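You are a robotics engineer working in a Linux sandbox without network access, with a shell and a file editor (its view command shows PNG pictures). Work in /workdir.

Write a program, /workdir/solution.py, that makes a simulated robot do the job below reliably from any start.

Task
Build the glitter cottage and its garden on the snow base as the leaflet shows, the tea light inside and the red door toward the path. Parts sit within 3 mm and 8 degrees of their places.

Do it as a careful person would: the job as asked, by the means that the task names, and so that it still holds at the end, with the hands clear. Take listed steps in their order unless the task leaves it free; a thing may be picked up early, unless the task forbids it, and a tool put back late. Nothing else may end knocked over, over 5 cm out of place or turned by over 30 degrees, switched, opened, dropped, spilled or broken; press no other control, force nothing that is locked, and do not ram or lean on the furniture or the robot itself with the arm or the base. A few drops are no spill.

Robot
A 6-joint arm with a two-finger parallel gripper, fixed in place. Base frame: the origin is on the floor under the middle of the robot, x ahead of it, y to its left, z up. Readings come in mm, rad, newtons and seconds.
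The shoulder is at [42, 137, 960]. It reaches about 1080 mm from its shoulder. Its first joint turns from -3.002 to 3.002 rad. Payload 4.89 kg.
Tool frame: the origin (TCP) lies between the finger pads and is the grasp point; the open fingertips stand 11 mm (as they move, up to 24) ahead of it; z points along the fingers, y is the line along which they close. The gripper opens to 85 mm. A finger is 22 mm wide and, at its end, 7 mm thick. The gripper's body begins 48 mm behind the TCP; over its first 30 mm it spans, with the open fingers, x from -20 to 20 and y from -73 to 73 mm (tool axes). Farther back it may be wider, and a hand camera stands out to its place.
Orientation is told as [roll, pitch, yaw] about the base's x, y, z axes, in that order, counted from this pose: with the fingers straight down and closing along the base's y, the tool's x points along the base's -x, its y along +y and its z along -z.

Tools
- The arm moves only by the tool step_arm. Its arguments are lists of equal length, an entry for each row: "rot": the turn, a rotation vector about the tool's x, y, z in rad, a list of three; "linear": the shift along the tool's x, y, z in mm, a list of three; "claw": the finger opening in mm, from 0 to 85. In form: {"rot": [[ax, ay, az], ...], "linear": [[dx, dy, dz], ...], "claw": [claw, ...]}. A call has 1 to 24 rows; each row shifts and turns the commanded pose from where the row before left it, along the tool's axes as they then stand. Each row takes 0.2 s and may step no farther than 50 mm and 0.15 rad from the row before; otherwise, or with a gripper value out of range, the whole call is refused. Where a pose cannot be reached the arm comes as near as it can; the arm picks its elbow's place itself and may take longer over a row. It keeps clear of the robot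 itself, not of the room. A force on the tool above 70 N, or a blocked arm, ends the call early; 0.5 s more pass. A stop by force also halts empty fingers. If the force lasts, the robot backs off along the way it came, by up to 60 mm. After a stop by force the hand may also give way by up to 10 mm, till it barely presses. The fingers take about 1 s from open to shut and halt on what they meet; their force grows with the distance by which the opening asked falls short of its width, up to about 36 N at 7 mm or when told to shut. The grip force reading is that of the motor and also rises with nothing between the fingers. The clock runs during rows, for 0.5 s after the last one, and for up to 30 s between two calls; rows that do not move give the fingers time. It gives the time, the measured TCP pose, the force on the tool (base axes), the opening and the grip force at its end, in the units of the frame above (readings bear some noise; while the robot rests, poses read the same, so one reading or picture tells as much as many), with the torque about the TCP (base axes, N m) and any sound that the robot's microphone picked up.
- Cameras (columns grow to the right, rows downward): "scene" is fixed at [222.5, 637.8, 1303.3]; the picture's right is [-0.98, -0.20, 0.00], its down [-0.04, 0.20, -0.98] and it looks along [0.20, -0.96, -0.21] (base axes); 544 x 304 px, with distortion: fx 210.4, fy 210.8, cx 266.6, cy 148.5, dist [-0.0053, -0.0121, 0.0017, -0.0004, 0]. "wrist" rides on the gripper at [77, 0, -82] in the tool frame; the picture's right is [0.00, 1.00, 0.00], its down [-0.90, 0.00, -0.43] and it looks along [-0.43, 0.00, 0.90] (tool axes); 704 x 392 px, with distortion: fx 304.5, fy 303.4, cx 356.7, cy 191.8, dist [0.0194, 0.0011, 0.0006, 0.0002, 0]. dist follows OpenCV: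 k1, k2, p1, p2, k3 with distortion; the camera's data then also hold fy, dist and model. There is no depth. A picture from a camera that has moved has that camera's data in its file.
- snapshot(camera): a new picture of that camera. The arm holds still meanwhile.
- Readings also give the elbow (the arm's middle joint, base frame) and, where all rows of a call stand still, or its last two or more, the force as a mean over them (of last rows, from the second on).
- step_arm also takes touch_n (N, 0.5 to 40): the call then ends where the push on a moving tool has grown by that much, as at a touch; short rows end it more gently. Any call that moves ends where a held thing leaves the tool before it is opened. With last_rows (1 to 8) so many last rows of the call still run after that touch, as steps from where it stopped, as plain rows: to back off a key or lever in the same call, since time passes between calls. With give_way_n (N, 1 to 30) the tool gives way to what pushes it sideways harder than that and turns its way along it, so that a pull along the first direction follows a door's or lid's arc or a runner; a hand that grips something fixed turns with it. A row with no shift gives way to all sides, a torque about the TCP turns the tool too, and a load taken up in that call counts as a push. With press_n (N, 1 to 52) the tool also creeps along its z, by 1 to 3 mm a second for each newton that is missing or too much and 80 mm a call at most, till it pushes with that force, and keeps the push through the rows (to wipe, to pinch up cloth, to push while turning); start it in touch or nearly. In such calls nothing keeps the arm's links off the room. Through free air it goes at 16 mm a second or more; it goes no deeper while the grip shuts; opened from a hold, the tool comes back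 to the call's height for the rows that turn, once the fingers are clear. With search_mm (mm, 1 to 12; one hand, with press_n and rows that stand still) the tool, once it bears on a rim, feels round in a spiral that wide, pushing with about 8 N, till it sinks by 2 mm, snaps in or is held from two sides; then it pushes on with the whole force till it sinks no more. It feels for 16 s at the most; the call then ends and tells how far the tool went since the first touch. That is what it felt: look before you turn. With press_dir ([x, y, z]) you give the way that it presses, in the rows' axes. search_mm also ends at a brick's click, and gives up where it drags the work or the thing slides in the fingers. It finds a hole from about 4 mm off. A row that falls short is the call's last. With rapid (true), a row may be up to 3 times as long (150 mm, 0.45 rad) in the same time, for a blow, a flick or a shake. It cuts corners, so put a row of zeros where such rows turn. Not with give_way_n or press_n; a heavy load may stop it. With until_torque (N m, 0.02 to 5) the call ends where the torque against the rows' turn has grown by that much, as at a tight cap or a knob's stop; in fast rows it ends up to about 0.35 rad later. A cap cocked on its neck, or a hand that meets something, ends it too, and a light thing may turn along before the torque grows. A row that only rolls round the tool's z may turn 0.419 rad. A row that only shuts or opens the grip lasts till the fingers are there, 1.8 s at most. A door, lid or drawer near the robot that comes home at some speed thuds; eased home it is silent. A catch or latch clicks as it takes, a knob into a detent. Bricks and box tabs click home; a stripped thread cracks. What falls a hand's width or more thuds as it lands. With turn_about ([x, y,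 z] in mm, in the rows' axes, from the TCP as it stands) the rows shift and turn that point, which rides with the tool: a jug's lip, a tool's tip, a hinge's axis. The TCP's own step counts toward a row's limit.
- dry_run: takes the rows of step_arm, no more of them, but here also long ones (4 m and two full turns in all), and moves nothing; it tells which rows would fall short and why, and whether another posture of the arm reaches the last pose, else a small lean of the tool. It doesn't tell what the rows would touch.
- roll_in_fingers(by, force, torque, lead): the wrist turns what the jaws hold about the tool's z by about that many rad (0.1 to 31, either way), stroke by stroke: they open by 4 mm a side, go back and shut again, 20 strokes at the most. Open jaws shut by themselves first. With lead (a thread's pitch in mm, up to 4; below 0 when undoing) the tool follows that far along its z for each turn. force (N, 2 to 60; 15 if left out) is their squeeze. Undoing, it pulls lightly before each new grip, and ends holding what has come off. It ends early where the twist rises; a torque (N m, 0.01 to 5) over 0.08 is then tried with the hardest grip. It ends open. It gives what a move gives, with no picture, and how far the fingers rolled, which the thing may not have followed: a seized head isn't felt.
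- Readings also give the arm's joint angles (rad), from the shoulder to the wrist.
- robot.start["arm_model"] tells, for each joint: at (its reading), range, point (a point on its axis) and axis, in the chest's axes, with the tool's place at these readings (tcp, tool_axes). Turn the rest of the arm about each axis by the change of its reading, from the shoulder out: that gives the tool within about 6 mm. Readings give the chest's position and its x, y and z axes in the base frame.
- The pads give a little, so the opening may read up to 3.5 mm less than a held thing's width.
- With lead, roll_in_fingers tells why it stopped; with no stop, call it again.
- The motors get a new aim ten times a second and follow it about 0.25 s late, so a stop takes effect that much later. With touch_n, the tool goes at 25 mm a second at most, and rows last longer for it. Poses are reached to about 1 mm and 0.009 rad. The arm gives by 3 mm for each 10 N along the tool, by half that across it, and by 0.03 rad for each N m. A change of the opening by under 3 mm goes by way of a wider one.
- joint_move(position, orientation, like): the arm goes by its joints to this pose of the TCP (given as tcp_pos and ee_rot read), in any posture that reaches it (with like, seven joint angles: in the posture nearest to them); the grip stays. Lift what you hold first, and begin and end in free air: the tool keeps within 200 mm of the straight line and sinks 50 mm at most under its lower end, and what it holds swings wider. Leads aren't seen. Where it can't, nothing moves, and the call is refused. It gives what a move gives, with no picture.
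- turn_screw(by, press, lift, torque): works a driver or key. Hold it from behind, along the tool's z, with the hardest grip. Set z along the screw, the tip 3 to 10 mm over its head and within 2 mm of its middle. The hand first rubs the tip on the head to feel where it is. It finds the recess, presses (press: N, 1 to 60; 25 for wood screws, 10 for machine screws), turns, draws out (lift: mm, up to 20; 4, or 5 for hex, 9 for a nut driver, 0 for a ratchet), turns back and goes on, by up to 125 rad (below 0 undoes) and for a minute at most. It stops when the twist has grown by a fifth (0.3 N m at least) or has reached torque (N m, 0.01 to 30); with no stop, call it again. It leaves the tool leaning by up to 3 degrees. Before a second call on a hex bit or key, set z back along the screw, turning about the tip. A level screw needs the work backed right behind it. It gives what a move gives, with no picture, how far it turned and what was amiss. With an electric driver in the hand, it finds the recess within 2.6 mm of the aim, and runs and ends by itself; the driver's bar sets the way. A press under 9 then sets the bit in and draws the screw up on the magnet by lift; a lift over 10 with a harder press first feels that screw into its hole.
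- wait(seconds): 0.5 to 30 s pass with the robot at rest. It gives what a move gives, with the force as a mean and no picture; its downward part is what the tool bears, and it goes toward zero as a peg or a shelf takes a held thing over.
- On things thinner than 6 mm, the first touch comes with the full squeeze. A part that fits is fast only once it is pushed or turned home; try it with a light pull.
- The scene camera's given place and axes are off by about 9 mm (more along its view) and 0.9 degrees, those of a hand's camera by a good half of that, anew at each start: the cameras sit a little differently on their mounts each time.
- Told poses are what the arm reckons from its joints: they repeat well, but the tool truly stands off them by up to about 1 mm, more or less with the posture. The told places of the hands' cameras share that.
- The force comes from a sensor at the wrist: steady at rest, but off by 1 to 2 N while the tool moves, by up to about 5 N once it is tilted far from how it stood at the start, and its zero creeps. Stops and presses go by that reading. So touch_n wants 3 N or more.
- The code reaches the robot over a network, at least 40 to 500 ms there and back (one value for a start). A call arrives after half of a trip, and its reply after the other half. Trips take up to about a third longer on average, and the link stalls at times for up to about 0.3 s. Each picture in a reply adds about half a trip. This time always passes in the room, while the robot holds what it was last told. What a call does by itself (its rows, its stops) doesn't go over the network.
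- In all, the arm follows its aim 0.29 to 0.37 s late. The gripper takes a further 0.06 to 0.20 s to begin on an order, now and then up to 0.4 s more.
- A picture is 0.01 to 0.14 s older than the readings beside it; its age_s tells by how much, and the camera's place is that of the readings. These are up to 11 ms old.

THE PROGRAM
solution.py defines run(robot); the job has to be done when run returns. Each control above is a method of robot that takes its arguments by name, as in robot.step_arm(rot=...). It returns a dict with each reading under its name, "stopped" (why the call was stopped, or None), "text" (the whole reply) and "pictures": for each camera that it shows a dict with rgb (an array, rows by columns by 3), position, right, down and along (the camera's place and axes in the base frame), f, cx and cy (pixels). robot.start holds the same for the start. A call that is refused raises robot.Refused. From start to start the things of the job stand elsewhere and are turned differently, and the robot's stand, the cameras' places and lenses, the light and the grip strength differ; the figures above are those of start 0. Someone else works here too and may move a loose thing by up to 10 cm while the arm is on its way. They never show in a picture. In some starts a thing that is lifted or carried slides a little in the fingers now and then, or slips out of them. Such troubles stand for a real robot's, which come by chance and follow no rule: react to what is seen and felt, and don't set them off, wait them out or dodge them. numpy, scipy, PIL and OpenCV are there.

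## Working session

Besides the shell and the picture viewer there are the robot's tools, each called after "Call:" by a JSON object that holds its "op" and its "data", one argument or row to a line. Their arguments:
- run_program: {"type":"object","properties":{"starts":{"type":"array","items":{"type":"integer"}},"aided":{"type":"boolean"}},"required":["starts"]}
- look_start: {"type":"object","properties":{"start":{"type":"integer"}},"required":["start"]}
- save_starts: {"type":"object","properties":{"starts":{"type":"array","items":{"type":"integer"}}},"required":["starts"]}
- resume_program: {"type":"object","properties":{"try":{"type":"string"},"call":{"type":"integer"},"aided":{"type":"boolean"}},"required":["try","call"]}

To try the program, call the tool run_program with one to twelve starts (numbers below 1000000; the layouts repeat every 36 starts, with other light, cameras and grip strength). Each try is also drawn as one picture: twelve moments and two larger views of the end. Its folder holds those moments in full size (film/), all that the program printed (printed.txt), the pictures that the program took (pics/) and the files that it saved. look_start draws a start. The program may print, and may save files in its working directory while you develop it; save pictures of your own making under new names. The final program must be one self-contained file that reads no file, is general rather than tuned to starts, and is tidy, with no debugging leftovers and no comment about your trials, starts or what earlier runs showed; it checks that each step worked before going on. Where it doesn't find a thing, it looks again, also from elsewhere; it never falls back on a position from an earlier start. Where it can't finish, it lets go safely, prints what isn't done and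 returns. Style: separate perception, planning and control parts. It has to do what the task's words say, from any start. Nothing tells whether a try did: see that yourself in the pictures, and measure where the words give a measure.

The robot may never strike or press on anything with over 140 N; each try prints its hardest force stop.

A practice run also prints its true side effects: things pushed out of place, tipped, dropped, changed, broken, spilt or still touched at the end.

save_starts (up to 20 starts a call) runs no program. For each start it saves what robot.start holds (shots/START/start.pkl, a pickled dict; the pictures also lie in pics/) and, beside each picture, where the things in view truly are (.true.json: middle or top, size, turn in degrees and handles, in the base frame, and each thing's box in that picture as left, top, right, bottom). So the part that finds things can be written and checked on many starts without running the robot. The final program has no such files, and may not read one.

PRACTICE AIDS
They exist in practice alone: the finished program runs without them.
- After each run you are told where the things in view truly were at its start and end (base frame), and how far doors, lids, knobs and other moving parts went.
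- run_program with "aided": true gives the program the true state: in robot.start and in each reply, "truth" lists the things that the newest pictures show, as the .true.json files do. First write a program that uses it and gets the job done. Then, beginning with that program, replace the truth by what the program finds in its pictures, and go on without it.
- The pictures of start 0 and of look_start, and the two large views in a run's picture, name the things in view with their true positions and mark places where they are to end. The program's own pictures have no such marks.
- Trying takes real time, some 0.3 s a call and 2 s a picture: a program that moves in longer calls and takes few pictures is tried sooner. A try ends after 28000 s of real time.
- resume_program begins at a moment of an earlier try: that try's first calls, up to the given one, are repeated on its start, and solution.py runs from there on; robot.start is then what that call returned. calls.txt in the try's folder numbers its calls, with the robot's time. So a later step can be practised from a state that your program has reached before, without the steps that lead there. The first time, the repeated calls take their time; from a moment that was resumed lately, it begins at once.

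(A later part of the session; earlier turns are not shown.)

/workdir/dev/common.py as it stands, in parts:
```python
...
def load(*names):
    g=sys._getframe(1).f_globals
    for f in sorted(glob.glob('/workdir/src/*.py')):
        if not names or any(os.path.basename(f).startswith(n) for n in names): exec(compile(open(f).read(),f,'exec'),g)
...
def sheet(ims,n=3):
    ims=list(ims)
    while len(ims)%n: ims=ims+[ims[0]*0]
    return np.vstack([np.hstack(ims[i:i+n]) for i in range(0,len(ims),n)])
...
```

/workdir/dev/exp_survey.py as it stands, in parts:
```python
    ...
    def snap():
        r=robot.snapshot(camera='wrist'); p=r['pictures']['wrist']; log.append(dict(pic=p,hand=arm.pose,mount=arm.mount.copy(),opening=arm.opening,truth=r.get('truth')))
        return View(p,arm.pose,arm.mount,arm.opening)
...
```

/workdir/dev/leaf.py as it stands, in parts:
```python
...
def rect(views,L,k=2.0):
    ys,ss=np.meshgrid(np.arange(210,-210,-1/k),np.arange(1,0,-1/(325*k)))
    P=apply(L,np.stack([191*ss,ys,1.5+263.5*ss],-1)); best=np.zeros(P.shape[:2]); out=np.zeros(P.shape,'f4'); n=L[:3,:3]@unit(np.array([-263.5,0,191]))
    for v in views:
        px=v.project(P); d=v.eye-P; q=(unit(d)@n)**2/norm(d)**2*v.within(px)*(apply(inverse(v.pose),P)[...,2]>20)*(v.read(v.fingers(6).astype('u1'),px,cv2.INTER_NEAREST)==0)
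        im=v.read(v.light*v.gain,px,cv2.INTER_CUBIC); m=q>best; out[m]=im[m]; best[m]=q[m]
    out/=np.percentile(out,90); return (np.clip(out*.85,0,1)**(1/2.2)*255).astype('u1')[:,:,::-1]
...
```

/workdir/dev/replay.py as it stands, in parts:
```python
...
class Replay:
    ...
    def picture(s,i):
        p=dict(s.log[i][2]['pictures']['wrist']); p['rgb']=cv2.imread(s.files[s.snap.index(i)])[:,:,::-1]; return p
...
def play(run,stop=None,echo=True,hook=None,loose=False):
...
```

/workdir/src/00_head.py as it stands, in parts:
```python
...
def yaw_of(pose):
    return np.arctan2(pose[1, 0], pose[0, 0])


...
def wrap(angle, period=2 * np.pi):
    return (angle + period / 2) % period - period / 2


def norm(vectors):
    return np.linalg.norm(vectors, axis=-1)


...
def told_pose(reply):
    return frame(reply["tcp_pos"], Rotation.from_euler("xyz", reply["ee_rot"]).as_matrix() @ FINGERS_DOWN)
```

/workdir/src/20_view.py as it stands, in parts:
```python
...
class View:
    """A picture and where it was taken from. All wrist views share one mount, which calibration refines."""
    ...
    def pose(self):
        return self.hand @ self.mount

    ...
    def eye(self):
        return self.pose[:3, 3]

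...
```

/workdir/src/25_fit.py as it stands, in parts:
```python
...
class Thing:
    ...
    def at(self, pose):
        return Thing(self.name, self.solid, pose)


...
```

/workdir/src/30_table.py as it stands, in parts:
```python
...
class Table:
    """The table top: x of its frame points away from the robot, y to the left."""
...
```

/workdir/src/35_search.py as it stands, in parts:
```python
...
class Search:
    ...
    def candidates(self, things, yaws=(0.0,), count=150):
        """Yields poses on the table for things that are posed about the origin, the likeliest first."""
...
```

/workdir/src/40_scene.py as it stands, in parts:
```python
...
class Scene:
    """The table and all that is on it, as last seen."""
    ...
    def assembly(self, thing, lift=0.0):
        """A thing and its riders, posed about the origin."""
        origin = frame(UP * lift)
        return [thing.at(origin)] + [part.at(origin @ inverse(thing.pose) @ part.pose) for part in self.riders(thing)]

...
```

```bash
cd /workdir && cat src/75_cell.py src/80_job.py; for f in wrap.py build.sh ed.py common.py replay.py snap.py t4.py t5.py leaf.py exp_scene.py brief.py calls.py events.py; do echo "=== $f"; cat dev/$f; done
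```

```text
class Cell:
    """The arm, the scene, and the part in the hand: moves and looks that keep the three in step."""

    def __init__(self, robot):
        self.start = robot.start
        self.arm = Arm(robot)
        self.scene = Scene()
        self.planner = Planner(Kinematics(robot.start), self.scene)
        self.held = None
        self.in_hand = None

    @property
    def load(self):
        return (self.held, self.in_hand) if self.held else None

    def go(self, poses):
        self.arm.aim = self.arm.pose
        stop = self.arm.follow(poses)
        if stop:
            raise Trouble(stop)

    def travel(self, goal):
        self.go(self.planner.route(self.arm.pose, goal, max(self.arm.claw, self.arm.opening) if not self.held
                                   else self.held.kind.width, self.load))

    def look(self):
        if self.held:
            self.held.pose = self.arm.pose @ self.in_hand
        return self.arm.picture()

    def find_table(self):
        """Rises, and looks from higher up till the table, the base and the leaflet are found."""
        arm, scene, kinematics = self.arm, self.scene, self.planner.kinematics
        ground = green_ground([arm.view, View(self.start["pictures"]["scene"])], USUAL_TABLE_HEIGHT)
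        bearing = np.arctan2(*np.median(ground, axis=0)[::-1]) if len(ground) else 0.0
        wrist = np.r_[arm.pose[:2, 3], kinematics.origin[2] + 520]
        views = []
        for yaw in (bearing, bearing + 0.7, bearing - 0.7):
            rotation = hand_rotation(yaw, 0.25)
            self.go(kinematics.sweep(arm.pose, frame(wrist + kinematics.tool_length * rotation[:, 2], rotation)))
            views.append(self.look())
            if len(green_ground(views, USUAL_TABLE_HEIGHT)) > 6000:
                break
        else:
            raise Trouble("the table is not in sight")
        for side in (0.15, -0.15, 0.4, -0.4):
            scene.table = table = Table.around(green_ground(views, USUAL_TABLE_HEIGHT), USUAL_TABLE_HEIGHT)
            pose = self.planner.overlook(table.point(-1.15, side, 560), table.point(0.15, side), arm.mount)
            self.go(kinematics.sweep(arm.pose, pose))
            views.append(self.look())
            for rise in (0, -30, 30, -60, 60) if side != 0.15 else ():
                height = USUAL_TABLE_HEIGHT + rise
                scene.table = Table.around(green_ground(views, height), height)
                search = Search(views[-2:], scene.table)
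                if scene.find_base(search, 12):
                    search.explain([scene.base])
                    if scene.find_leaflet(search):
                        return views
        raise Trouble("the snow base and the leaflet are not in sight")

    def calibrate(self, far_views):
        """Looks at the base from several sides to learn how the camera sits on the hand."""
        scene = self.scene
        poses = self.planner.viewpoints(scene.base.pose[:3, 3], (210, 270), (0.15, 0.5, 0.8), self.arm.mount, headroom=125)
        if len(poses) < 5:
            raise Trouble("no room to look at the snow base")
        distances = norm((poses @ self.arm.mount)[:, :3, 3] - scene.base.pose[:3, 3])
        chosen, novelty = [], np.full(len(poses), 1.0)
        for _ in range(5):
            chosen.append(poses[np.argmax(novelty / distances ** 2)])
            novelty = np.minimum(novelty if len(chosen) > 1 else np.inf, norm(norm(poses[:, :3, :3] - chosen[-1][:3, :3])))
        views = []
        for index in np.argsort(self.planner.kinematics.solve(chosen)[0][:, 5]):
            self.travel(chosen[index])
            views.append(self.look())
        support = calibrate(scene.base, views, [])
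        note("calibrated", support, self.arm.mount[:3, 3], scene.base.pose[:3, 3])  #DBG
        height = scene.base.pose[2, 3] - BASE_HEIGHT
        scene.table = Table.around(green_ground(far_views, height), height)
        return support > 0.8

    def survey(self, variant=0):
        """Looks over the whole table and finds everything on it; each variant looks from elsewhere."""
        table, views = self.scene.table, []
        drift = (0.0, 0.3, -0.25)[variant % 3]
        for eye, target in (((-1.1, 0.55, 420), (-0.1, 0.5)), ((-0.6, 0.05, 440), (0.05, 0.0)),
                            ((-1.0, -0.35, 400), (-0.1, -0.5)), ((-0.4, -0.45, 380), (0.25, -0.6))):
            eye = table.point(eye[0] + drift, eye[1] * (1 - abs(drift)), eye[2] + 100 * abs(drift))
            self.travel(self.planner.overlook(eye, table.point(*target), self.arm.mount))
            views.append(self.look())
        return self.scene.find_all(views, self.held)


class Builder:
    """Takes the parts to their seats."""

    def __init__(self, cell):
        self.cell, self.arm, self.scene, self.planner = cell, cell.arm, cell.scene, cell.planner

    def refit(self, part, views, reach=5):
        result = self.scene.fit_at(part, part.pose, views, part.spread, reach)
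        note("  refit", part.name, off(part.pose, result.pose), result.support, result.amount)  #DBG
        if result.support < 0.45:
            raise Trouble(f"the {part.name} is not where it was")
        part.pose = result.pose

    def find_nose(self, snowman):
        cell, views = self.cell, []
        poses = self.planner.viewpoints(snowman.centre, (150, 200), (0.6, 0.85), self.arm.mount, headroom=80)
        sights = (poses @ self.arm.mount)[:, :2, 2] if len(poses) else []
        novelty = np.ones(len(poses))
        for _ in range(min(3, len(poses))):
            best = np.argmax(novelty - 0.2 * abs(poses[:, 2, 1]) - norm(poses[:, :3, 3] - snowman.centre) / 400)
            novelty = np.minimum(novelty, norm(unit(sights) - unit(sights[best])) / 2)
            cell.travel(poses[best])
            views.append(cell.look())
            self.refit(snowman, views)
            if self.scene.find_nose(snowman, views) > 0.8:
                return

    def measure_held(self, view, spread, reach):
        cell = self.cell
        part = cell.held
        pivot = frame(apply(part.pose, UP * part.kind.hold), view.hand[:3, :3])
        result = fit(part, [view], self.scene.things(), spread, reach, pivot)
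        note("  held", off(pivot, result.pose @ inverse(part.pose) @ pivot), result.support, result.amount)  #DBG
        part.pose = result.pose
        cell.in_hand = inverse(view.hand) @ result.pose
        return result.support

    def pick(self, transfer):
        cell, arm, part = self.cell, self.arm, transfer.part
        kind = part.kind
        arm.claw = kind.ajar
        cell.travel(raised(part.pose @ transfer.grip, kind.overhead))
        views = [cell.look()]
        self.scene.gone(views[0])
        self.refit(part, views)
        hand = part.pose @ transfer.grip
        arm.correct(raised(hand, kind.overhead))
        hold = apply(inverse(transfer.grip), UP * kind.hold)
        arm.settle(hold, apply(hand, hold), np.array([unit(hand[:2, 0]) / 1.2, hand[:2, 1] / 0.4]))
        stop = arm.shift(UP * (hand[2, 3] - arm.pose[2, 3]), 8, touch_n=6)
        if stop:
            raise Trouble(stop)
        views.append(cell.look())
        self.refit(part, views, 2)
        arm.grip(kind.width - 9)
        note("  gripped", arm.opening, arm.reply["finger_force"], arm.force, off(hand, arm.pose))  #DBG
        in_hand = inverse(arm.pose) @ part.pose
        held_at = apply(in_hand, UP * kind.hold)
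        if kind.sides:
            axis = in_hand[:3, np.argmax(abs(in_hand[1, :2]))]
            twist = np.cross(axis * np.sign(axis[1]), [0, 1, 0])
        else:
            twist = -in_hand[1, 2] * np.cross(in_hand[:3, 2], [0, 1, 0])
        cell.in_hand = frame(held_at * [1, 0, 1], turn(twist)) @ frame(-held_at) @ in_hand
        cell.held, part.holder = part, None
        self.measure_held(cell.look(), (0.4, 0.5, 0.2, 0.008, 0.005, 0.008 if kind.sides else 0.001), 2)
        arm.shift(UP * 22, 5)
        note("  lifted", arm.opening, arm.force)  #DBG
        self.check_held(cell.look())

    def check_held(self, view):
        return self.measure_held(view, (0.2, 0.3, 0.15, 0.005, 0.004, 0.005 if self.cell.held.kind.sides else 0.001), 1.5)

    def check_base(self, view, reach):
        base = self.scene.base
        result = self.scene.fit_at(base, base.pose, [view], (2, 2, 0.5, 0.002, 0.002, 0.02), reach)
        note("  base", off(base.pose, result.pose), result.support, result.amount)  #DBG
        if result.support < 0.6:
            raise Trouble("the base is not where it was")
        self.scene.move(base, result.pose)

    def place(self, seat, goal):
        cell, arm, base = self.cell, self.arm, self.scene.base
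        part, kind = cell.held, seat.kind

        def hand_at(rise):
            return raised(base.pose @ goal, rise) @ inverse(cell.in_hand)

        cell.travel(hand_at(seat.depth + 30))
        view = cell.look()
        self.check_base(view, 5)
        self.check_held(view)
        arm.correct(hand_at(seat.depth + 3), 10)
        for attempt in range(4):
            view = cell.look()
            self.check_base(view, 2)
            self.check_held(view)
            target = base.pose @ goal
            tolerance = np.array([target[:2, 0] / 0.3, target[:2, 1] / 0.1]) if kind.flat else np.eye(2) / (
                0.5 if kind is ROOF else 0.18)
            if gap_between(hand_at(seat.depth + 3), arm.pose)[1] > 0.012:
                arm.correct(hand_at(seat.depth + 3), 10)
            arm.settle(cell.in_hand[:3, 3], target[:3, 3], tolerance)
            view = cell.look()
            self.check_base(view, 1)
            self.check_held(view)
            note("  hover", off(base.pose @ goal, part.pose))  #DBG
            arm.follow([], rest=2)
            rest = arm.force

            def height():
                return (arm.pose @ cell.in_hand - base.pose @ goal)[2, 3]

            arm.shift(UP * (seat.depth - 2.5 - height()), 1, rest=3)
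            note("  entry", height(), arm.force - rest, arm.reply["torque"])  #DBG
            if (arm.force - rest)[2] < 2.5 or not seat.depth:
                break
            view = cell.look()
            self.check_base(view, 2)
            self.check_held(view)
            note("  jam", off(base.pose @ goal, part.pose))  #DBG
            arm.shift(UP * 5.5, 2)
        else:
            raise Trouble("jam")
        if seat.depth:
            tips = apply(inverse(cell.in_hand), fingers_shape(round(kind.width)).corners)[:, 2].min()
            stop = arm.shift(UP * (max(-1.5, -goal[2, 3] + 0.6 - tips) - height()), 1.2, touch_n=6, rest=3)
            note("  down", height(), stop, arm.force - rest, tips)  #DBG
        arm.grip(kind.ajar - 4)
        part.pose, part.holder, part.seat, cell.held = base.pose @ goal, base, seat, None
        arm.shift(UP * (seat.depth + 30), 8)
        view = cell.look()
        self.check_base(view, 3)
        result = self.scene.fit_at(part, part.pose, [view], (0.5, 0.5, 3, 0.03, 0.03, 0.02 if kind.sides else 0.001), 4)
        note("  seated", off(part.pose, result.pose), result.support, result.amount)  #DBG
        part.pose = result.pose

    def build(self):
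        for seat in LEAFLET_ORDER:
            note("==", seat.kind.name, self.arm.reply["clock"])  #DBG
            parts = [part for part in self.scene.parts if part.kind is seat.kind and not part.seat and part.pose is not None]
            if seat.kind in (SIDE_WALL, ROOF) and sum(bool(p.seat) for p in self.scene.parts if p.kind in (DOOR_GABLE, WINDOW_GABLE, SIDE_WALL)) < (2 if seat.kind is SIDE_WALL else 4):
                continue
            if seat.kind is SNOWMAN and parts:
                self.find_nose(parts[0])
            transfers = [transfer for transfer in (self.planner.seating(part, seat) for part in parts) if transfer]
            if not transfers:
                note("no way", seat.kind.name, len(parts))
                continue
            transfer = min(transfers, key=lambda transfer: transfer.cost)
            note("  plan", transfer.cost, np.degrees(np.arccos(-transfer.grip[2, 2])))  #DBG
            goal = inverse(self.scene.base.pose) @ transfer.goal
            self.pick(transfer)
            self.place(seat, goal)


def run(robot):
    cell = Cell(robot)
    cell.calibrate(cell.find_table())
    cell.survey()
    Builder(cell).build()
    cell.survey()
=== wrap.py


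import pickle as _pk, time as _time, traceback as _tb
np.set_printoptions(precision=2, suppress=True, linewidth=200)
_LOG = []; _NOTES = []
def note(*a):
    _NOTES.append(f"[{len(_LOG)}] " + " ".join("%.2f" % x if isinstance(x, (float, np.floating)) else str(x) for x in a))
    if _ECHO: print(_NOTES[-1])
_ECHO = False
def off(a, b):
    s = as_six(inverse(a) @ b)
    return "(%.2f %.2f %.2f | %.0f %.0f %.0f)" % (*s[:3], *(1000 * s[3:]))
def _strip(r):
    r = dict(r); r["pictures"] = {k: {a: b for a, b in p.items() if a != "rgb"} for k, p in (r.get("pictures") or {}).items()}
    return r
class _Rec:
    def __init__(s, r): s._r = r; s.start = r.start; s.Refused = r.Refused
    def __getattr__(s, n):
        def f(**k):
            r = getattr(s._r, n)(**k); _LOG.append((n, k, _strip(r)))
            if r.get("stopped") or r.get("sound"): note("   !!", r.get("stopped"), r.get("sound"))
            return r
        return f
_run = run
def run(robot):
    try: _run(_Rec(robot))
    except BaseException:
        note(_tb.format_exc()); print(_tb.format_exc()[-90:])
    finally:
        _pk.dump((_strip(robot.start), _LOG), open("log.pkl", "wb")); open("notes.txt", "w").write("\n".join(_NOTES) + "\n")
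        print("cpu", round(_time.process_time()))
=== build.sh
cd /workdir
if [ "$1" = final ]; then cat src/*.py | grep -v '#DBG$' > solution.py; else cat src/*.py dev/wrap.py > solution.py; fi
python -c "import ast;ast.parse(open('solution.py').read())" && wc -l solution.py
=== ed.py
def edit(f,*pairs):
    f='/workdir/src/'+f; s=open(f).read()
    for a,b in zip(pairs[::2],pairs[1::2]):
        assert a in s,a
        s=s.replace(a,b)
    open(f,'w').write(s)
def between(f,a,b,new):
    f='/workdir/src/'+f; s=open(f).read(); i=s.index(a); j=s.index(b,i) if b else len(s)
    open(f,'w').write(s[:i]+new+s[j:])
=== common.py
import pickle,sys,glob,json,time,os
def load(*names):
    g=sys._getframe(1).f_globals
    for f in sorted(glob.glob('/workdir/src/*.py')):
        if not names or any(os.path.basename(f).startswith(n) for n in names): exec(compile(open(f).read(),f,'exec'),g)
import numpy as np,cv2
np.set_printoptions(precision=2,suppress=True,linewidth=170)
def sheet(ims,n=3):
    ims=list(ims)
    while len(ims)%n: ims=ims+[ims[0]*0]
    return np.vstack([np.hstack(ims[i:i+n]) for i in range(0,len(ims),n)])
def things(s):
    T={}
    for cam in ['scene','wrist']:
        for t in json.load(open(f'/workdir/shots/{s}/pics/000_{cam}.true.json'))['things']:
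            T[(t['name'],tuple(t['centre']))]=t
    return list(T.values())
def truth_things(g,T):
    """list of (name, solid, pose) from truth"""
    out=[]
    for t in T:
        n=t['name']; x,y,z=t['centre']; yaw=np.radians(t['yaw']); f=t['foot_top_z'][0]
        S=g.setdefault('_S',{}) 
        if not S: S.update({'snow base':g['base_shape'](),'door gable':g['gable_shape'](g['block']((-11,11),(-3.5,-1.4),(10,50),'red',False)),'window gable':g['gable_shape'](g['window'](11,40)),'side wall':g['wall_shape'](),'picket fence':g['fence_shape'](),'snowy roof':g['roof_shape'](),'battery tea light':g['light_shape'](),'green brush tree':g['tree_shape']('fir'),'cream brush tree':g['tree_shape']('straw'),'toy snowman':g['snowman_shape'](),'toy lantern post':g['lantern_shape'](),'slotted drying rack':g['rack_shape']()})
        if n in S: out.append((n,S[n],g['upright'](x,y,764 if n=='snow base' else f,yaw)))
    return out
def render(g,v,TT,step=2):
    ys,xs=np.mgrid[0:v.size[1]:step,0:v.size[0]:step]; r=v.rays(np.c_[xs.ravel(),ys.ravel()].astype(float))
    d=np.full(len(r),np.inf); lab=np.full(len(r),'',dtype='U24')
    for n,s,p in TT:
        ip=g['inverse'](p); dd,k=s.cast(g['apply'](ip,v.eye),r@p[:3,:3]); m=dd<d; d[m]=dd[m]; lab[m]=np.char.add(s.colours[k[m]],'/'+n.split()[-1])
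    return lab.reshape(xs.shape),d.reshape(xs.shape)
def tthings(g,T):
    out=[g['Thing'](n,s,p) for n,s,p in truth_things(g,T)]
    for t in T:
        if 'leaflet' in t['name']:
            y=np.radians(t['yaw']+90); out.append(g['Thing']('leaflet',g['leaflet_shape'](),g['upright'](*(np.array(t['centre'])-96.5*g['heading'](y))[:2],750,y)))
    return out
def overlay(g,v,items,k=2,crop=None,reach=1.0,size=None):
    """items: list of (thing, others)"""
    im=np.clip((v.light*v.gain*.17)**(1/2.2)*255,0,255).astype('u1')[:,:,::-1]; im=cv2.resize(im,None,fx=k,fy=k,interpolation=cv2.INTER_CUBIC)
    for t,o in items:
        e=g['trace'](v,t,[x for x in o if x is not t],reach); m=e.misfit(t.pose); p=v.project(g['apply'](t.pose,e.points))
        for q,f,r in zip(p,e.found,m):
            c=(0,0,255) if not f else (0,255,0) if abs(r)<.5 else (0,255,255)
            cv2.circle(im,tuple(np.round(((q+.5)*k-.5)*4).astype(int)),max(2,k),c,-1,cv2.LINE_AA,2)
    if crop is not None:
        c=((v.project(crop)+.5)*k).astype(int); w,h=size or (352,352); im=cv2.copyMakeBorder(im,h,h,w,w,0); c=np.clip(c,-w//2+1,v.size*k+w//2-1); im=im[c[1]+h//2:c[1]+h//2+h,c[0]+w//2:c[0]+w//2+w]
    return im
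=== replay.py
"""python dev/replay.py RUN [stop]  -- replays a logged run with the present src. As a module: play(run, stop) -> globals with CELL"""
import sys,pickle,glob,os,numpy as np,cv2
sys.path.insert(0,'/workdir/dev')
class End(BaseException): pass
class Replay:
    class Refused(Exception): pass
    def __init__(s,run,stop=None,log=None):
        s.dir=sorted(glob.glob('/workdir/runs/'+run+'*'),key=len)[0]; s.start,s.log=pickle.load(open(s.dir+'/log.pkl','rb')); s.i=0; s.stop=stop or len(s.log)
        s.files=sorted(glob.glob(s.dir+'/pics/*_wrist.png'))[1:]; s.snap=[i for i,c in enumerate(s.log) if c[0]=='snapshot']
        for c,p in s.start['pictures'].items(): p['rgb']=cv2.imread(f'{s.dir}/pics/000_{c}.png')[:,:,::-1]
    def picture(s,i):
        p=dict(s.log[i][2]['pictures']['wrist']); p['rgb']=cv2.imread(s.files[s.snap.index(i)])[:,:,::-1]; return p
    def __getattr__(s,n):
        def f(**k):
            if s.i>=s.stop: raise End
            m,kk,r=s.log[s.i]
            if m!=n: print('diverged at',s.i,m,n); raise End
            r=dict(r)
            if n=='snapshot': r['pictures']={'wrist':s.picture(s.i)}
            s.i+=1; return r
        return f
def play(run,stop=None,echo=True,hook=None,loose=False):
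    g={'__name__':'sol'}; sys.modules['sol']=type(sys)('sol'); g=sys.modules['sol'].__dict__
    for f in sorted(glob.glob('/workdir/src/*.py'))+['/workdir/dev/wrap.py']: exec(compile(open(f).read(),f,'exec'),g)
    g['_ECHO']=echo; R=Replay(run,stop); init=g['Cell'].__init__
    def new(s,r): g['CELL']=s; init(s,r)
    g['Cell'].__init__=new; g['R']=R; g['VIEWS']={}
    pic=g['Arm'].picture
    def newpic(s):
        v=pic(s); g['VIEWS'][R.i]=v; return v
    g['Arm'].picture=newpic
    if loose:
        def follow(s,poses,rest=1,**k):
            while R.i<len(R.log) and R.log[R.i][0]!='snapshot': s.reply=R.log[R.i][2]; R.i+=1
            s.aim=s.pose
        g['Arm'].follow=follow; g['Arm'].settle=lambda s,*a,**k: follow(s,[])
    if hook: hook(g)
    try: g['_run'](g['_Rec'](R))
    except End: pass
    return g
if __name__=='__main__': play(sys.argv[1],int(sys.argv[2]) if len(sys.argv)>2 else None)
=== snap.py
"""cache the state before the first survey's find_all for runs: python dev/snap.py 014"""
import sys; sys.path.insert(0,'/workdir/dev')
from replay import *
def before_survey(run):
    def hook(g):
        def stop(s,views,*a,**k): g['SV']=views; raise End
        g['_find_all']=g['Scene'].find_all; g['Scene'].find_all=stop
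    g=play(run,echo=False,hook=hook,loose=True); g['Scene'].find_all=g['_find_all']; return g
=== t4.py
from snap import *
import time
def report(g,upto):
    sc=g['CELL'].scene; T={}
    for c in g['R'].log[:upto]:
        if c[0]=='snapshot':
            for t in c[2]['truth']: T[t['name'],tuple(np.round(np.array(t['centre'])/8))]=t
    out=[]
    for th in [sc.base,sc.rack]+sc.parts:
        if th.pose is None: out.append('MISSING '+th.name); continue
        t=min(T.values(),key=lambda t:np.linalg.norm(t['centre']-th.centre)); e=np.linalg.norm((t['centre']-th.centre)[:2])
        if e>2.5 or th.name.split()[0] not in t['name'].replace('brush ','')+' tea': out.append(f"{th.name}/{t['name']} {e:.1f}")
        if th.name=='door gable' and abs(g['wrap'](g['yaw_of'](th.pose)-np.radians(t['yaw'])))>.2: out.append('DOORFLIP')
    return out
if __name__=='__main__':
  for s in sys.argv[2:]:
    g=before_survey(f'{sys.argv[1]}_start{s}'); t=time.time(); n=len(g['_NOTES']); g['CELL'].scene.find_all(g['SV'])
    print(s,round(time.time()-t),report(g,g['R'].i),[l.split(']')[-1] for l in g['_NOTES'][n:] if 'rack' in l],flush=True)
=== t5.py
from snap import *
from common import things
for s in sys.argv[1:]:
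    g=before_survey(f'014_start{s}'); T=g['CELL'].scene.table
    L=[t for c in g['R'].log if c[0]=='snapshot' for t in c[2]['truth'] if 'leaflet' in t['name']][0]
    print(s,T.pose[:3,3],np.degrees(T.yaw).round(1),T.half,g['apply'](g['inverse'](T.pose),L['centre']),L['yaw'],L['centre'],flush=True)
=== leaf.py
import sys; sys.path.insert(0,'/workdir/dev')
from common import *
from replay import Replay
load('0','1','2','3')
def rect(views,L,k=2.0):
    ys,ss=np.meshgrid(np.arange(210,-210,-1/k),np.arange(1,0,-1/(325*k)))
    P=apply(L,np.stack([191*ss,ys,1.5+263.5*ss],-1)); best=np.zeros(P.shape[:2]); out=np.zeros(P.shape,'f4'); n=L[:3,:3]@unit(np.array([-263.5,0,191]))
    for v in views:
        px=v.project(P); d=v.eye-P; q=(unit(d)@n)**2/norm(d)**2*v.within(px)*(apply(inverse(v.pose),P)[...,2]>20)*(v.read(v.fingers(6).astype('u1'),px,cv2.INTER_NEAREST)==0)
        im=v.read(v.light*v.gain,px,cv2.INTER_CUBIC); m=q>best; out[m]=im[m]; best[m]=q[m]
    out/=np.percentile(out,90); return (np.clip(out*.85,0,1)**(1/2.2)*255).astype('u1')[:,:,::-1]
if __name__=='__main__':
    ims=[]
    for s in (1,9,16,33):
        log=pickle.load(open(f'/workdir/runs/010_start{s}/log.pkl','rb'))
        vs=[View(e['pic'],e['hand'],e['mount'],e['opening']) for e in log]
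        L=[t for t in tthings(globals(),things(s)) if t.name=='leaflet'][0].pose
        ims.append(rect(vs,L,1.7))
    cv2.imwrite('/workdir/view/a.png',sheet(ims,2))
=== exp_scene.py


def _run(robot):
    cell = Cell(robot)
    cell.calibrate(cell.find_table())
    cell.survey()
    sc = cell.scene
    _pk.dump(dict(table=(sc.table.pose, sc.table.half), mount=cell.arm.mount, poses=[t.pose for t in [sc.base, sc.rack, sc.leaflet] + sc.parts]), open("scene.pkl", "wb"))
    eye = apply(sc.leaflet.pose, [-230, 0, 330])
    cell.travel(cell.planner.overlook(eye, apply(sc.leaflet.pose, [70, 0, 190]), cell.arm.mount))
    cell.look()
=== brief.py
import sys,re,glob
for d in sorted(glob.glob('/workdir/runs/'+sys.argv[1]+'*'),key=lambda d:int(d.split('start')[-1])):
    print('#####',d.split('/')[-1]); line=''
    for l in open(d+'/notes.txt'):
        m=re.match(r'\[(\d+)\]\s+(.*)',l)
        if not m: continue
        i,t=m.groups(); w=t.split()
        if w[0]=='==': print(line); line=f'[{i}] '+' '.join(w[1:-1])+':'
        elif w[0]=='calibrated': line+=' cal '+w[1]
        elif w[0]=='plan': line+=f' c{w[1]} p{w[2][:-3]}'
        elif w[0]=='gripped': line+=f' g{w[1]}'
        elif w[0]=='no': line+=' NOWAY'+w[-1]
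        elif w[0]=='gone': line+=' <'+t+'>'
        elif w[0]=='jam': line+=f' JAM@{i}'+t[3:]
        elif w[0]=='down': line+=' d'+w[1]
        elif w[0]=='seated': line+=' s'+t[6:].split(')')[0]+')'+w[-2]
        elif w[0]=='!!' and 'as much as' not in t: line+=f' !!@{i} '+t[3:60]+'..'+t[-25:]
        elif w[0]=='Traceback': line+=' TRACE@'+i
        elif w[0]=='held' and float(w[-2])<0.55: line+=f' held?@{i} '+w[-2]
        elif w[0]=='refit' and float(w[-2])<0.55: line+=f' refit?@{i} '+w[-2]
    print(line)
=== calls.py
import sys,pickle,glob,numpy as np
np.set_printoptions(precision=1,suppress=True,linewidth=200)
d=sorted(glob.glob('/workdir/runs/'+sys.argv[1]+'*'),key=len)[0]; st,log=pickle.load(open(d+'/log.pkl','rb'))
for i in range(int(sys.argv[2])-1,min(len(log),int(sys.argv[3]))):
    n,k,r=log[i]
    if n=='snapshot': print(i+1,'pic'); continue
    print(i+1,len(k.get('claw',[])),'t',r['clock'],np.array(r['tcp_pos']),np.degrees(r['ee_rot']),'F',np.array(r.get('mean force',r['contact_force'])),'op',r['opening'],r['finger_force'],(r['stopped'] or '')[:50], [l for l in r['text'].split('\n') if 'sound' in l.lower() or 'heard' in l.lower()])
=== events.py
import sys,pickle,glob,numpy as np
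from scipy.spatial.transform import Rotation as Ro
np.set_printoptions(precision=1,suppress=True,linewidth=200)
for d in sorted(glob.glob('/workdir/runs/'+sys.argv[1]+'*'),key=lambda d:int(d.split('start')[-1])):
    st,log=pickle.load(open(d+'/log.pkl','rb')); last={}; inh=None; out=[]
    for i,(n,k,r) in enumerate(log):
        if 'tcp_pos' in r: p=np.array(r['tcp_pos']); R=Ro.from_euler('xyz',r['ee_rot']).as_matrix(); held=r['finger_force']>12 and r['opening']>1
        if not held: inh=None
        if n!='snapshot': continue
        T=r.get('truth') or []; T=T['things'] if isinstance(T,dict) else T
        near=min(T,key=lambda t:np.linalg.norm(t['centre']-p)) if T else None
        for t in T:
            c=np.array(t['centre']); seen=last.setdefault(t['name'],[])
            if held and t is near:
                l=R.T@(c-p)
                if inh is not None and np.linalg.norm(l-inh)>1.7: out.append(f"slide@{i+1} {t['name']} {l-inh}")
                inh=l; seen.append(c)
            elif seen and min(np.linalg.norm(c-s) for s in seen)>16 and len(seen)>3: out.append(f"moved@{i+1} {t['name']} {min(np.linalg.norm(c-s) for s in seen):.0f}"); seen.append(c)
            else: seen.append(c)
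    print(d.split('/')[-1],out)
```

```bash
cd /workdir && sh dev/build.sh && cat > dev/t6.py <<'EOF'
from snap import *
from common import load
load('0','1','2','3','4')
def truth_of(log,upto=None):
    T={}
    for c in log[:upto]:
        if c[0]=='snapshot':
            for t in c[2]['truth']: T[t['name'],tuple(np.round(np.array(t['centre'])/8))]=t
    return list(T.values())
def scene_from(d):
    sc=Scene(); sc.table=Table(*d['table'])
    for t,p in zip([sc.base,sc.rack,sc.leaflet]+sc.parts,d['poses']): t.pose=p
    return sc
S={}
for d in sorted(glob.glob('/workdir/runs/01[56]_*')):
    s=int(d.split('start')[-1]); D=pickle.load(open(d+'/scene.pkl','rb')); sc=scene_from(D); st,log=pickle.load(open(d+'/log.pkl','rb')); T=truth_of(log); out=[]
    for th in [sc.base,sc.rack]+sc.parts:
        if th.pose is None: out.append('MISSING '+th.name); continue
        t=min(T,key=lambda t:np.linalg.norm(t['centre']-th.centre)); e=np.linalg.norm((t['centre']-th.centre)[:2])
        if e>2.5 or th.name.split()[0] not in t['name'].replace('brush ','')+' tea': out.append(f"{th.name}/{t['name']} {e:.1f}")
        if th.name=='door gable' and abs(wrap(yaw_of(th.pose)-np.radians(t['yaw'])))>.2: out.append('DOORFLIP')
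    print(s,out); D['start']=st; D['truth']=T; S[s]=D
pickle.dump(S,open('/workdir/dev/scenes.pkl','wb'))
EOF
cd dev && python t6.py
```

```text
1731 solution.py
10 []
13 []
14 ['window gable/window gable 2.7', 'side wall/side wall 2.9', 'roof/snowy roof 3.1', 'green tree/green brush tree 3.1', 'fence/picket fence 3.3']
15 ['green tree/green brush tree 2.7', 'snowman/toy snowman 2.8']
16 ['snow base/snow base 2.8', 'window gable/window gable 2.7', 'side wall/side wall 3.0', 'side wall/side wall 3.0', 'green tree/green brush tree 4.5', 'fence/picket fence 4.9', 'fence/picket fence 3.2']
17 []
18 ['roof/snowy roof 2.6', 'cream tree/cream brush tree 3.8', 'snowman/toy snowman 3.0']
19 []
20 []
21 ['rack/slotted drying rack 3.5', 'window gable/window gable 4.0', 'door gable/door gable 3.6', 'side wall/side wall 3.8', 'side wall/side wall 4.0', 'cream tree/cream brush tree 3.0']
22 ['roof/snowy roof 2.6', 'green tree/green brush tree 3.6', 'green tree/green brush tree 3.0', 'cream tree/cream brush tree 2.6', 'lantern/toy lantern post 2.9']
23 ['green tree/green brush tree 2.6']
24 ['snowman/toy snowman 3.1']
25 ['door gable/door gable 2.9', 'side wall/side wall 2.5', 'green tree/green brush tree 2.6']
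26 ['fence/picket fence 2.6']
27 ['snow base/snow base 2.5', 'tea light/battery tea light 2.5', 'side wall/side wall 2.6', 'green tree/green brush tree 3.7', 'green tree/green brush tree 3.2', 'lantern/toy lantern post 4.4', 'snowman/toy snowman 4.5', 'fence/picket fence 2.5']
28 []
29 ['side wall/side wall 2.7']
30 []
31 []
32 ['snow base/snow base 14.5', 'rack/side wall 20.8', 'MISSING tea light', 'window gable/window gable 3.3', 'door gable/door gable 2.9', 'side wall/side wall 5.6', 'side wall/picket fence 8.8', 'MISSING roof', 'MISSING green tree', 'MISSING green tree', 'MISSING cream tree', 'lantern/toy snowman 94.3', 'MISSING snowman', 'MISSING fence', 'MISSING fence']
33 ['snow base/snow base 3.8', 'rack/slotted drying rack 4.6', 'window gable/window gable 4.1', 'door gable/door gable 3.5', 'side wall/side wall 3.9', 'side wall/side wall 4.6', 'green tree/green brush tree 3.9', 'green tree/green brush tree 3.4', 'snowman/toy snowman 3.5', 'fence/picket fence 4.7', 'fence/picket fence 4.0']
34 []
35 []
```

```bash
cd /workdir && grep -v '  loose' runs/016_start32/notes.txt | cut -c1-200; for s in 016_start33 015_start16 016_start27 015_start21 016_start30; do grep -h calibrated runs/$s/notes.txt; done; cd dev; python - <<'EOF'
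import cv2,glob,numpy as np
from common import sheet
f=sorted(glob.glob('/workdir/runs/016_start32/pics/*_wrist.png')); print(len(f))
cv2.imwrite('/workdir/view/a.png',sheet([cv2.resize(cv2.imread(x),None,fx=.6,fy=.6,interpolation=cv2.INTER_AREA) for x in f],4))
EOF
```

```text
[6] base [np.float64(1.0), np.float64(0.48)] [885.32 118.02 774.55]
[6] leaflet [1002.53   80.33  750.8 ] (np.float64(0.6950533156652676), np.float64(53590.58082271596))
[19] calibrated 0.33 [ 74.07   4.68 -93.13] [891.76 114.12 790.23]
[28] base [np.float64(0.42), np.float64(0.28)] [899.1  122.52 794.77]
[28] base [np.float64(0.3), np.float64(0.19)] [880.92 124.41 789.87]
[28] leaflet [1018.34   85.08  771.12] (np.float64(0.6953289121356958), np.float64(75534.02312613498))
[28] rack [870.3  351.59] 0.53 2.24
[28] rack [857.05 354.74] 0.44 0.46
[28] rack [863.51 350.77] 0.47 1.13
[20] calibrated 0.98 [ 73.91  -4.13 -78.21] [800.74  83.91 763.39]
[19] calibrated 0.98 [ 73.13  -1.7  -80.45] [949.83  27.05 763.09]
[21] calibrated 0.98 [ 71.83   9.08 -69.06] [800.45 -41.   763.74]
[18] calibrated 0.99 [ 75.05  -0.32 -70.1 ] [812.32  21.4  764.27]
[20] calibrated 0.98 [ 74.18   0.93 -73.49] [ 665.7  -146.29  764.31]
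14
```

View /workdir/view/a.png

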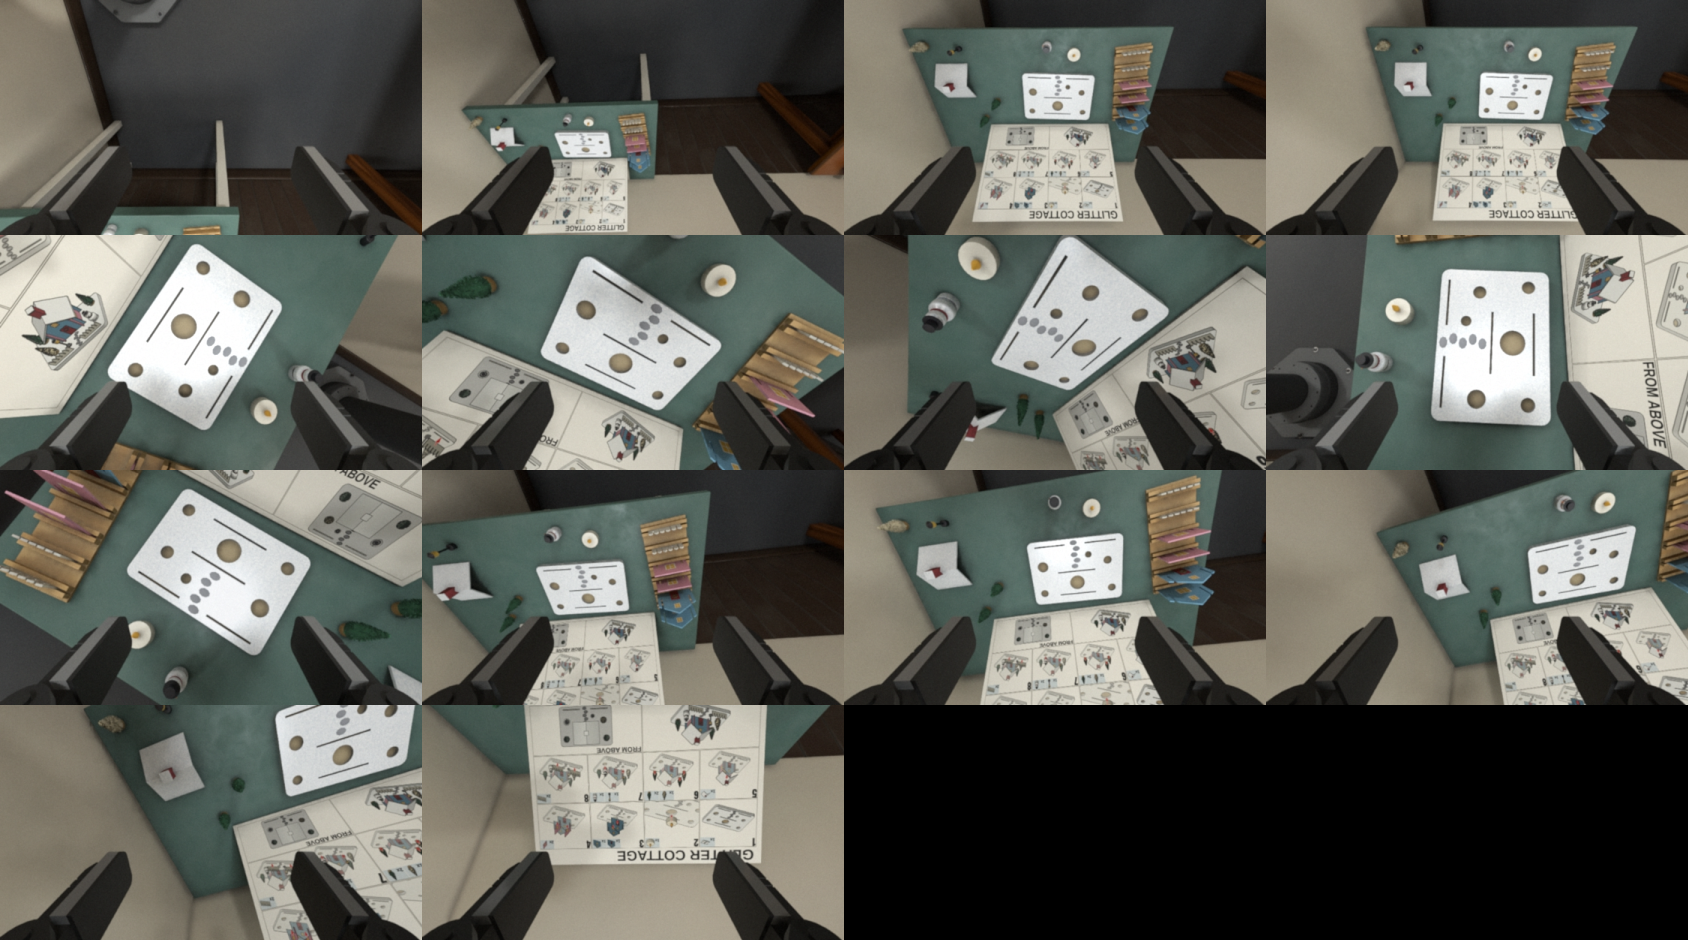

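```bash
cd /workdir/dev && cat > t7.py <<'EOF'
from snap import *
def before_cal(run):
    def hook(g):
        def stop(base,views,*a,**k): g['SV']=views; raise End
        g['_cal']=g['calibrate']; g['calibrate']=stop
    g=play(run,echo=False,hook=hook,loose=True); g['calibrate']=g['_cal']; return g
if __name__=='__main__':
  for run in sys.argv[1:]:
    g=before_cal(run); sc=g['CELL'].scene; print(g['CELL'].arm.mount[:3,3], sc.base.pose[:3,3])
    for v in g['SV']:
        f=g['fit'](sc.base,[v],[],(10,10,10,.02,.02,.05),14)
        s=g['Search']([v],g['Table'](g['frame'](sc.table.pose[:3,3]*[1,1,0]+[0,0,sc.base.pose[2,3]-14],sc.table.pose[:3,:3]),sc.table.half))
        c=next(s.candidates(sc.assembly(sc.base,14),g['yaw_of'](sc.base.pose)+np.array([-.05,0,.05]),300),None)
        f2=g['fit'](sc.base.at(g['raised'](c,14)),[v],[],(10,10,10,.02,.02,.05),14)
        print(round(f.support,2),g['off'](sc.base.pose,f.pose),round(f2.support,2),g['off'](sc.base.pose,f2.pose))
EOF
python t7.py 016_start32 016_start33
```

```text
[ 80.3  -0.5 -78.6] [885.32 118.02 774.55]
0.2 (3.96 5.38 9.22 | -0 17 1) 0.98 (3.23 29.05 8.51 | -3 -0 -0)
0.99 (9.03 4.46 1.44 | -2 1 0) 0.99 (9.03 4.46 1.44 | -2 1 0)
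0.99 (-19.55 5.86 -4.40 | 0 -1 -0) 0.99 (-19.56 5.86 -4.39 | 0 -1 -0)
0.24 (-5.69 -2.10 -8.43 | 10 -7 1) 1.0 (-10.04 16.56 10.42 | -0 -3 -0)
0.25 (-8.35 10.62 10.06 | -1 4 -2) 0.99 (-8.64 24.31 10.15 | -2 -3 -2)
[ 77.46  -0.47 -79.94] [799.39  82.23 765.15]
0.99 (0.26 2.76 0.66 | -7 5 0) 0.99 (0.26 2.76 0.66 | -6 5 0)
0.99 (-1.51 0.10 2.03 | 4 3 5) 0.99 (-1.51 0.10 2.03 | 4 3 5)
0.99 (-1.16 -1.85 -0.75 | 2 1 -1) 0.99 (-1.16 -1.86 -0.75 | 2 1 -1)
0.99 (-3.50 0.30 1.19 | 1 -6 2) 0.99 (-3.50 0.30 1.20 | 0 -6 2)
1.0 (-2.14 2.58 0.89 | -12 -3 4) 1.0 (-2.14 2.58 0.90 | -12 -3 4)
```

```bash
cd /workdir/dev && cat > t8.py <<'EOF'
from leaf import *
S=pickle.load(open('scenes.pkl','rb')); ims=[]
for s,D in S.items():
    if s==32: continue
    R=Replay(('015' if s<24 else '016')+f'_start{s}'); i=R.snap[-1]
    v=View(R.picture(i),told_pose(R.log[i-1][2]),D['mount'],85)
    ims.append(rect([v],D['poses'][2],2.2))
pickle.dump(ims,open('/tmp/leaf.pkl','wb'))
g=[cv2.cvtColor(i,cv2.COLOR_BGR2GRAY).astype('f4') for i in ims]
ref=g[0]; al=[]
for s,a,im in zip([s for s in S if s!=32],g,ims):
    W=np.eye(3,dtype='f4')
    try:
        for sg in (15,5):
            cc,W=cv2.findTransformECC(cv2.GaussianBlur(ref,(0,0),sg/3),cv2.GaussianBlur(a,(0,0),sg/3),W,cv2.MOTION_HOMOGRAPHY,(3,60,1e-5),((a>0)&(np.indices(a.shape)[0]>130)).astype('u1'),sg)
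    except Exception as e: cc=0
    al.append(cv2.warpPerspective(im,W,im.shape[1::-1],flags=cv2.INTER_CUBIC|cv2.WARP_INVERSE_MAP)); print(s,round(cc,3),end='; ')
al=np.array(al); m=np.median(al,0).astype('u1'); sd=np.clip(al.astype('f4').std(0)*4,0,255).astype('u1')
cv2.imwrite('/workdir/view/a.png',np.hstack([m,sd]))
EOF
python t8.py
```

```text
10 1.0; 13 0.949; 14 0.958; 15 0.966; 16 0.937; 17 0.933; 18 0.947; 19 0.962; 20 0.913; 21 0.956; 22 0.967; 23 0.965; 24 0.942; 25 0.958; 26 0.952; 27 0.959; 28 0.954; 29 0.945; 30 0.98; 31 0.965; 33 0.948; 34 0.953; 35 0.952; 
```

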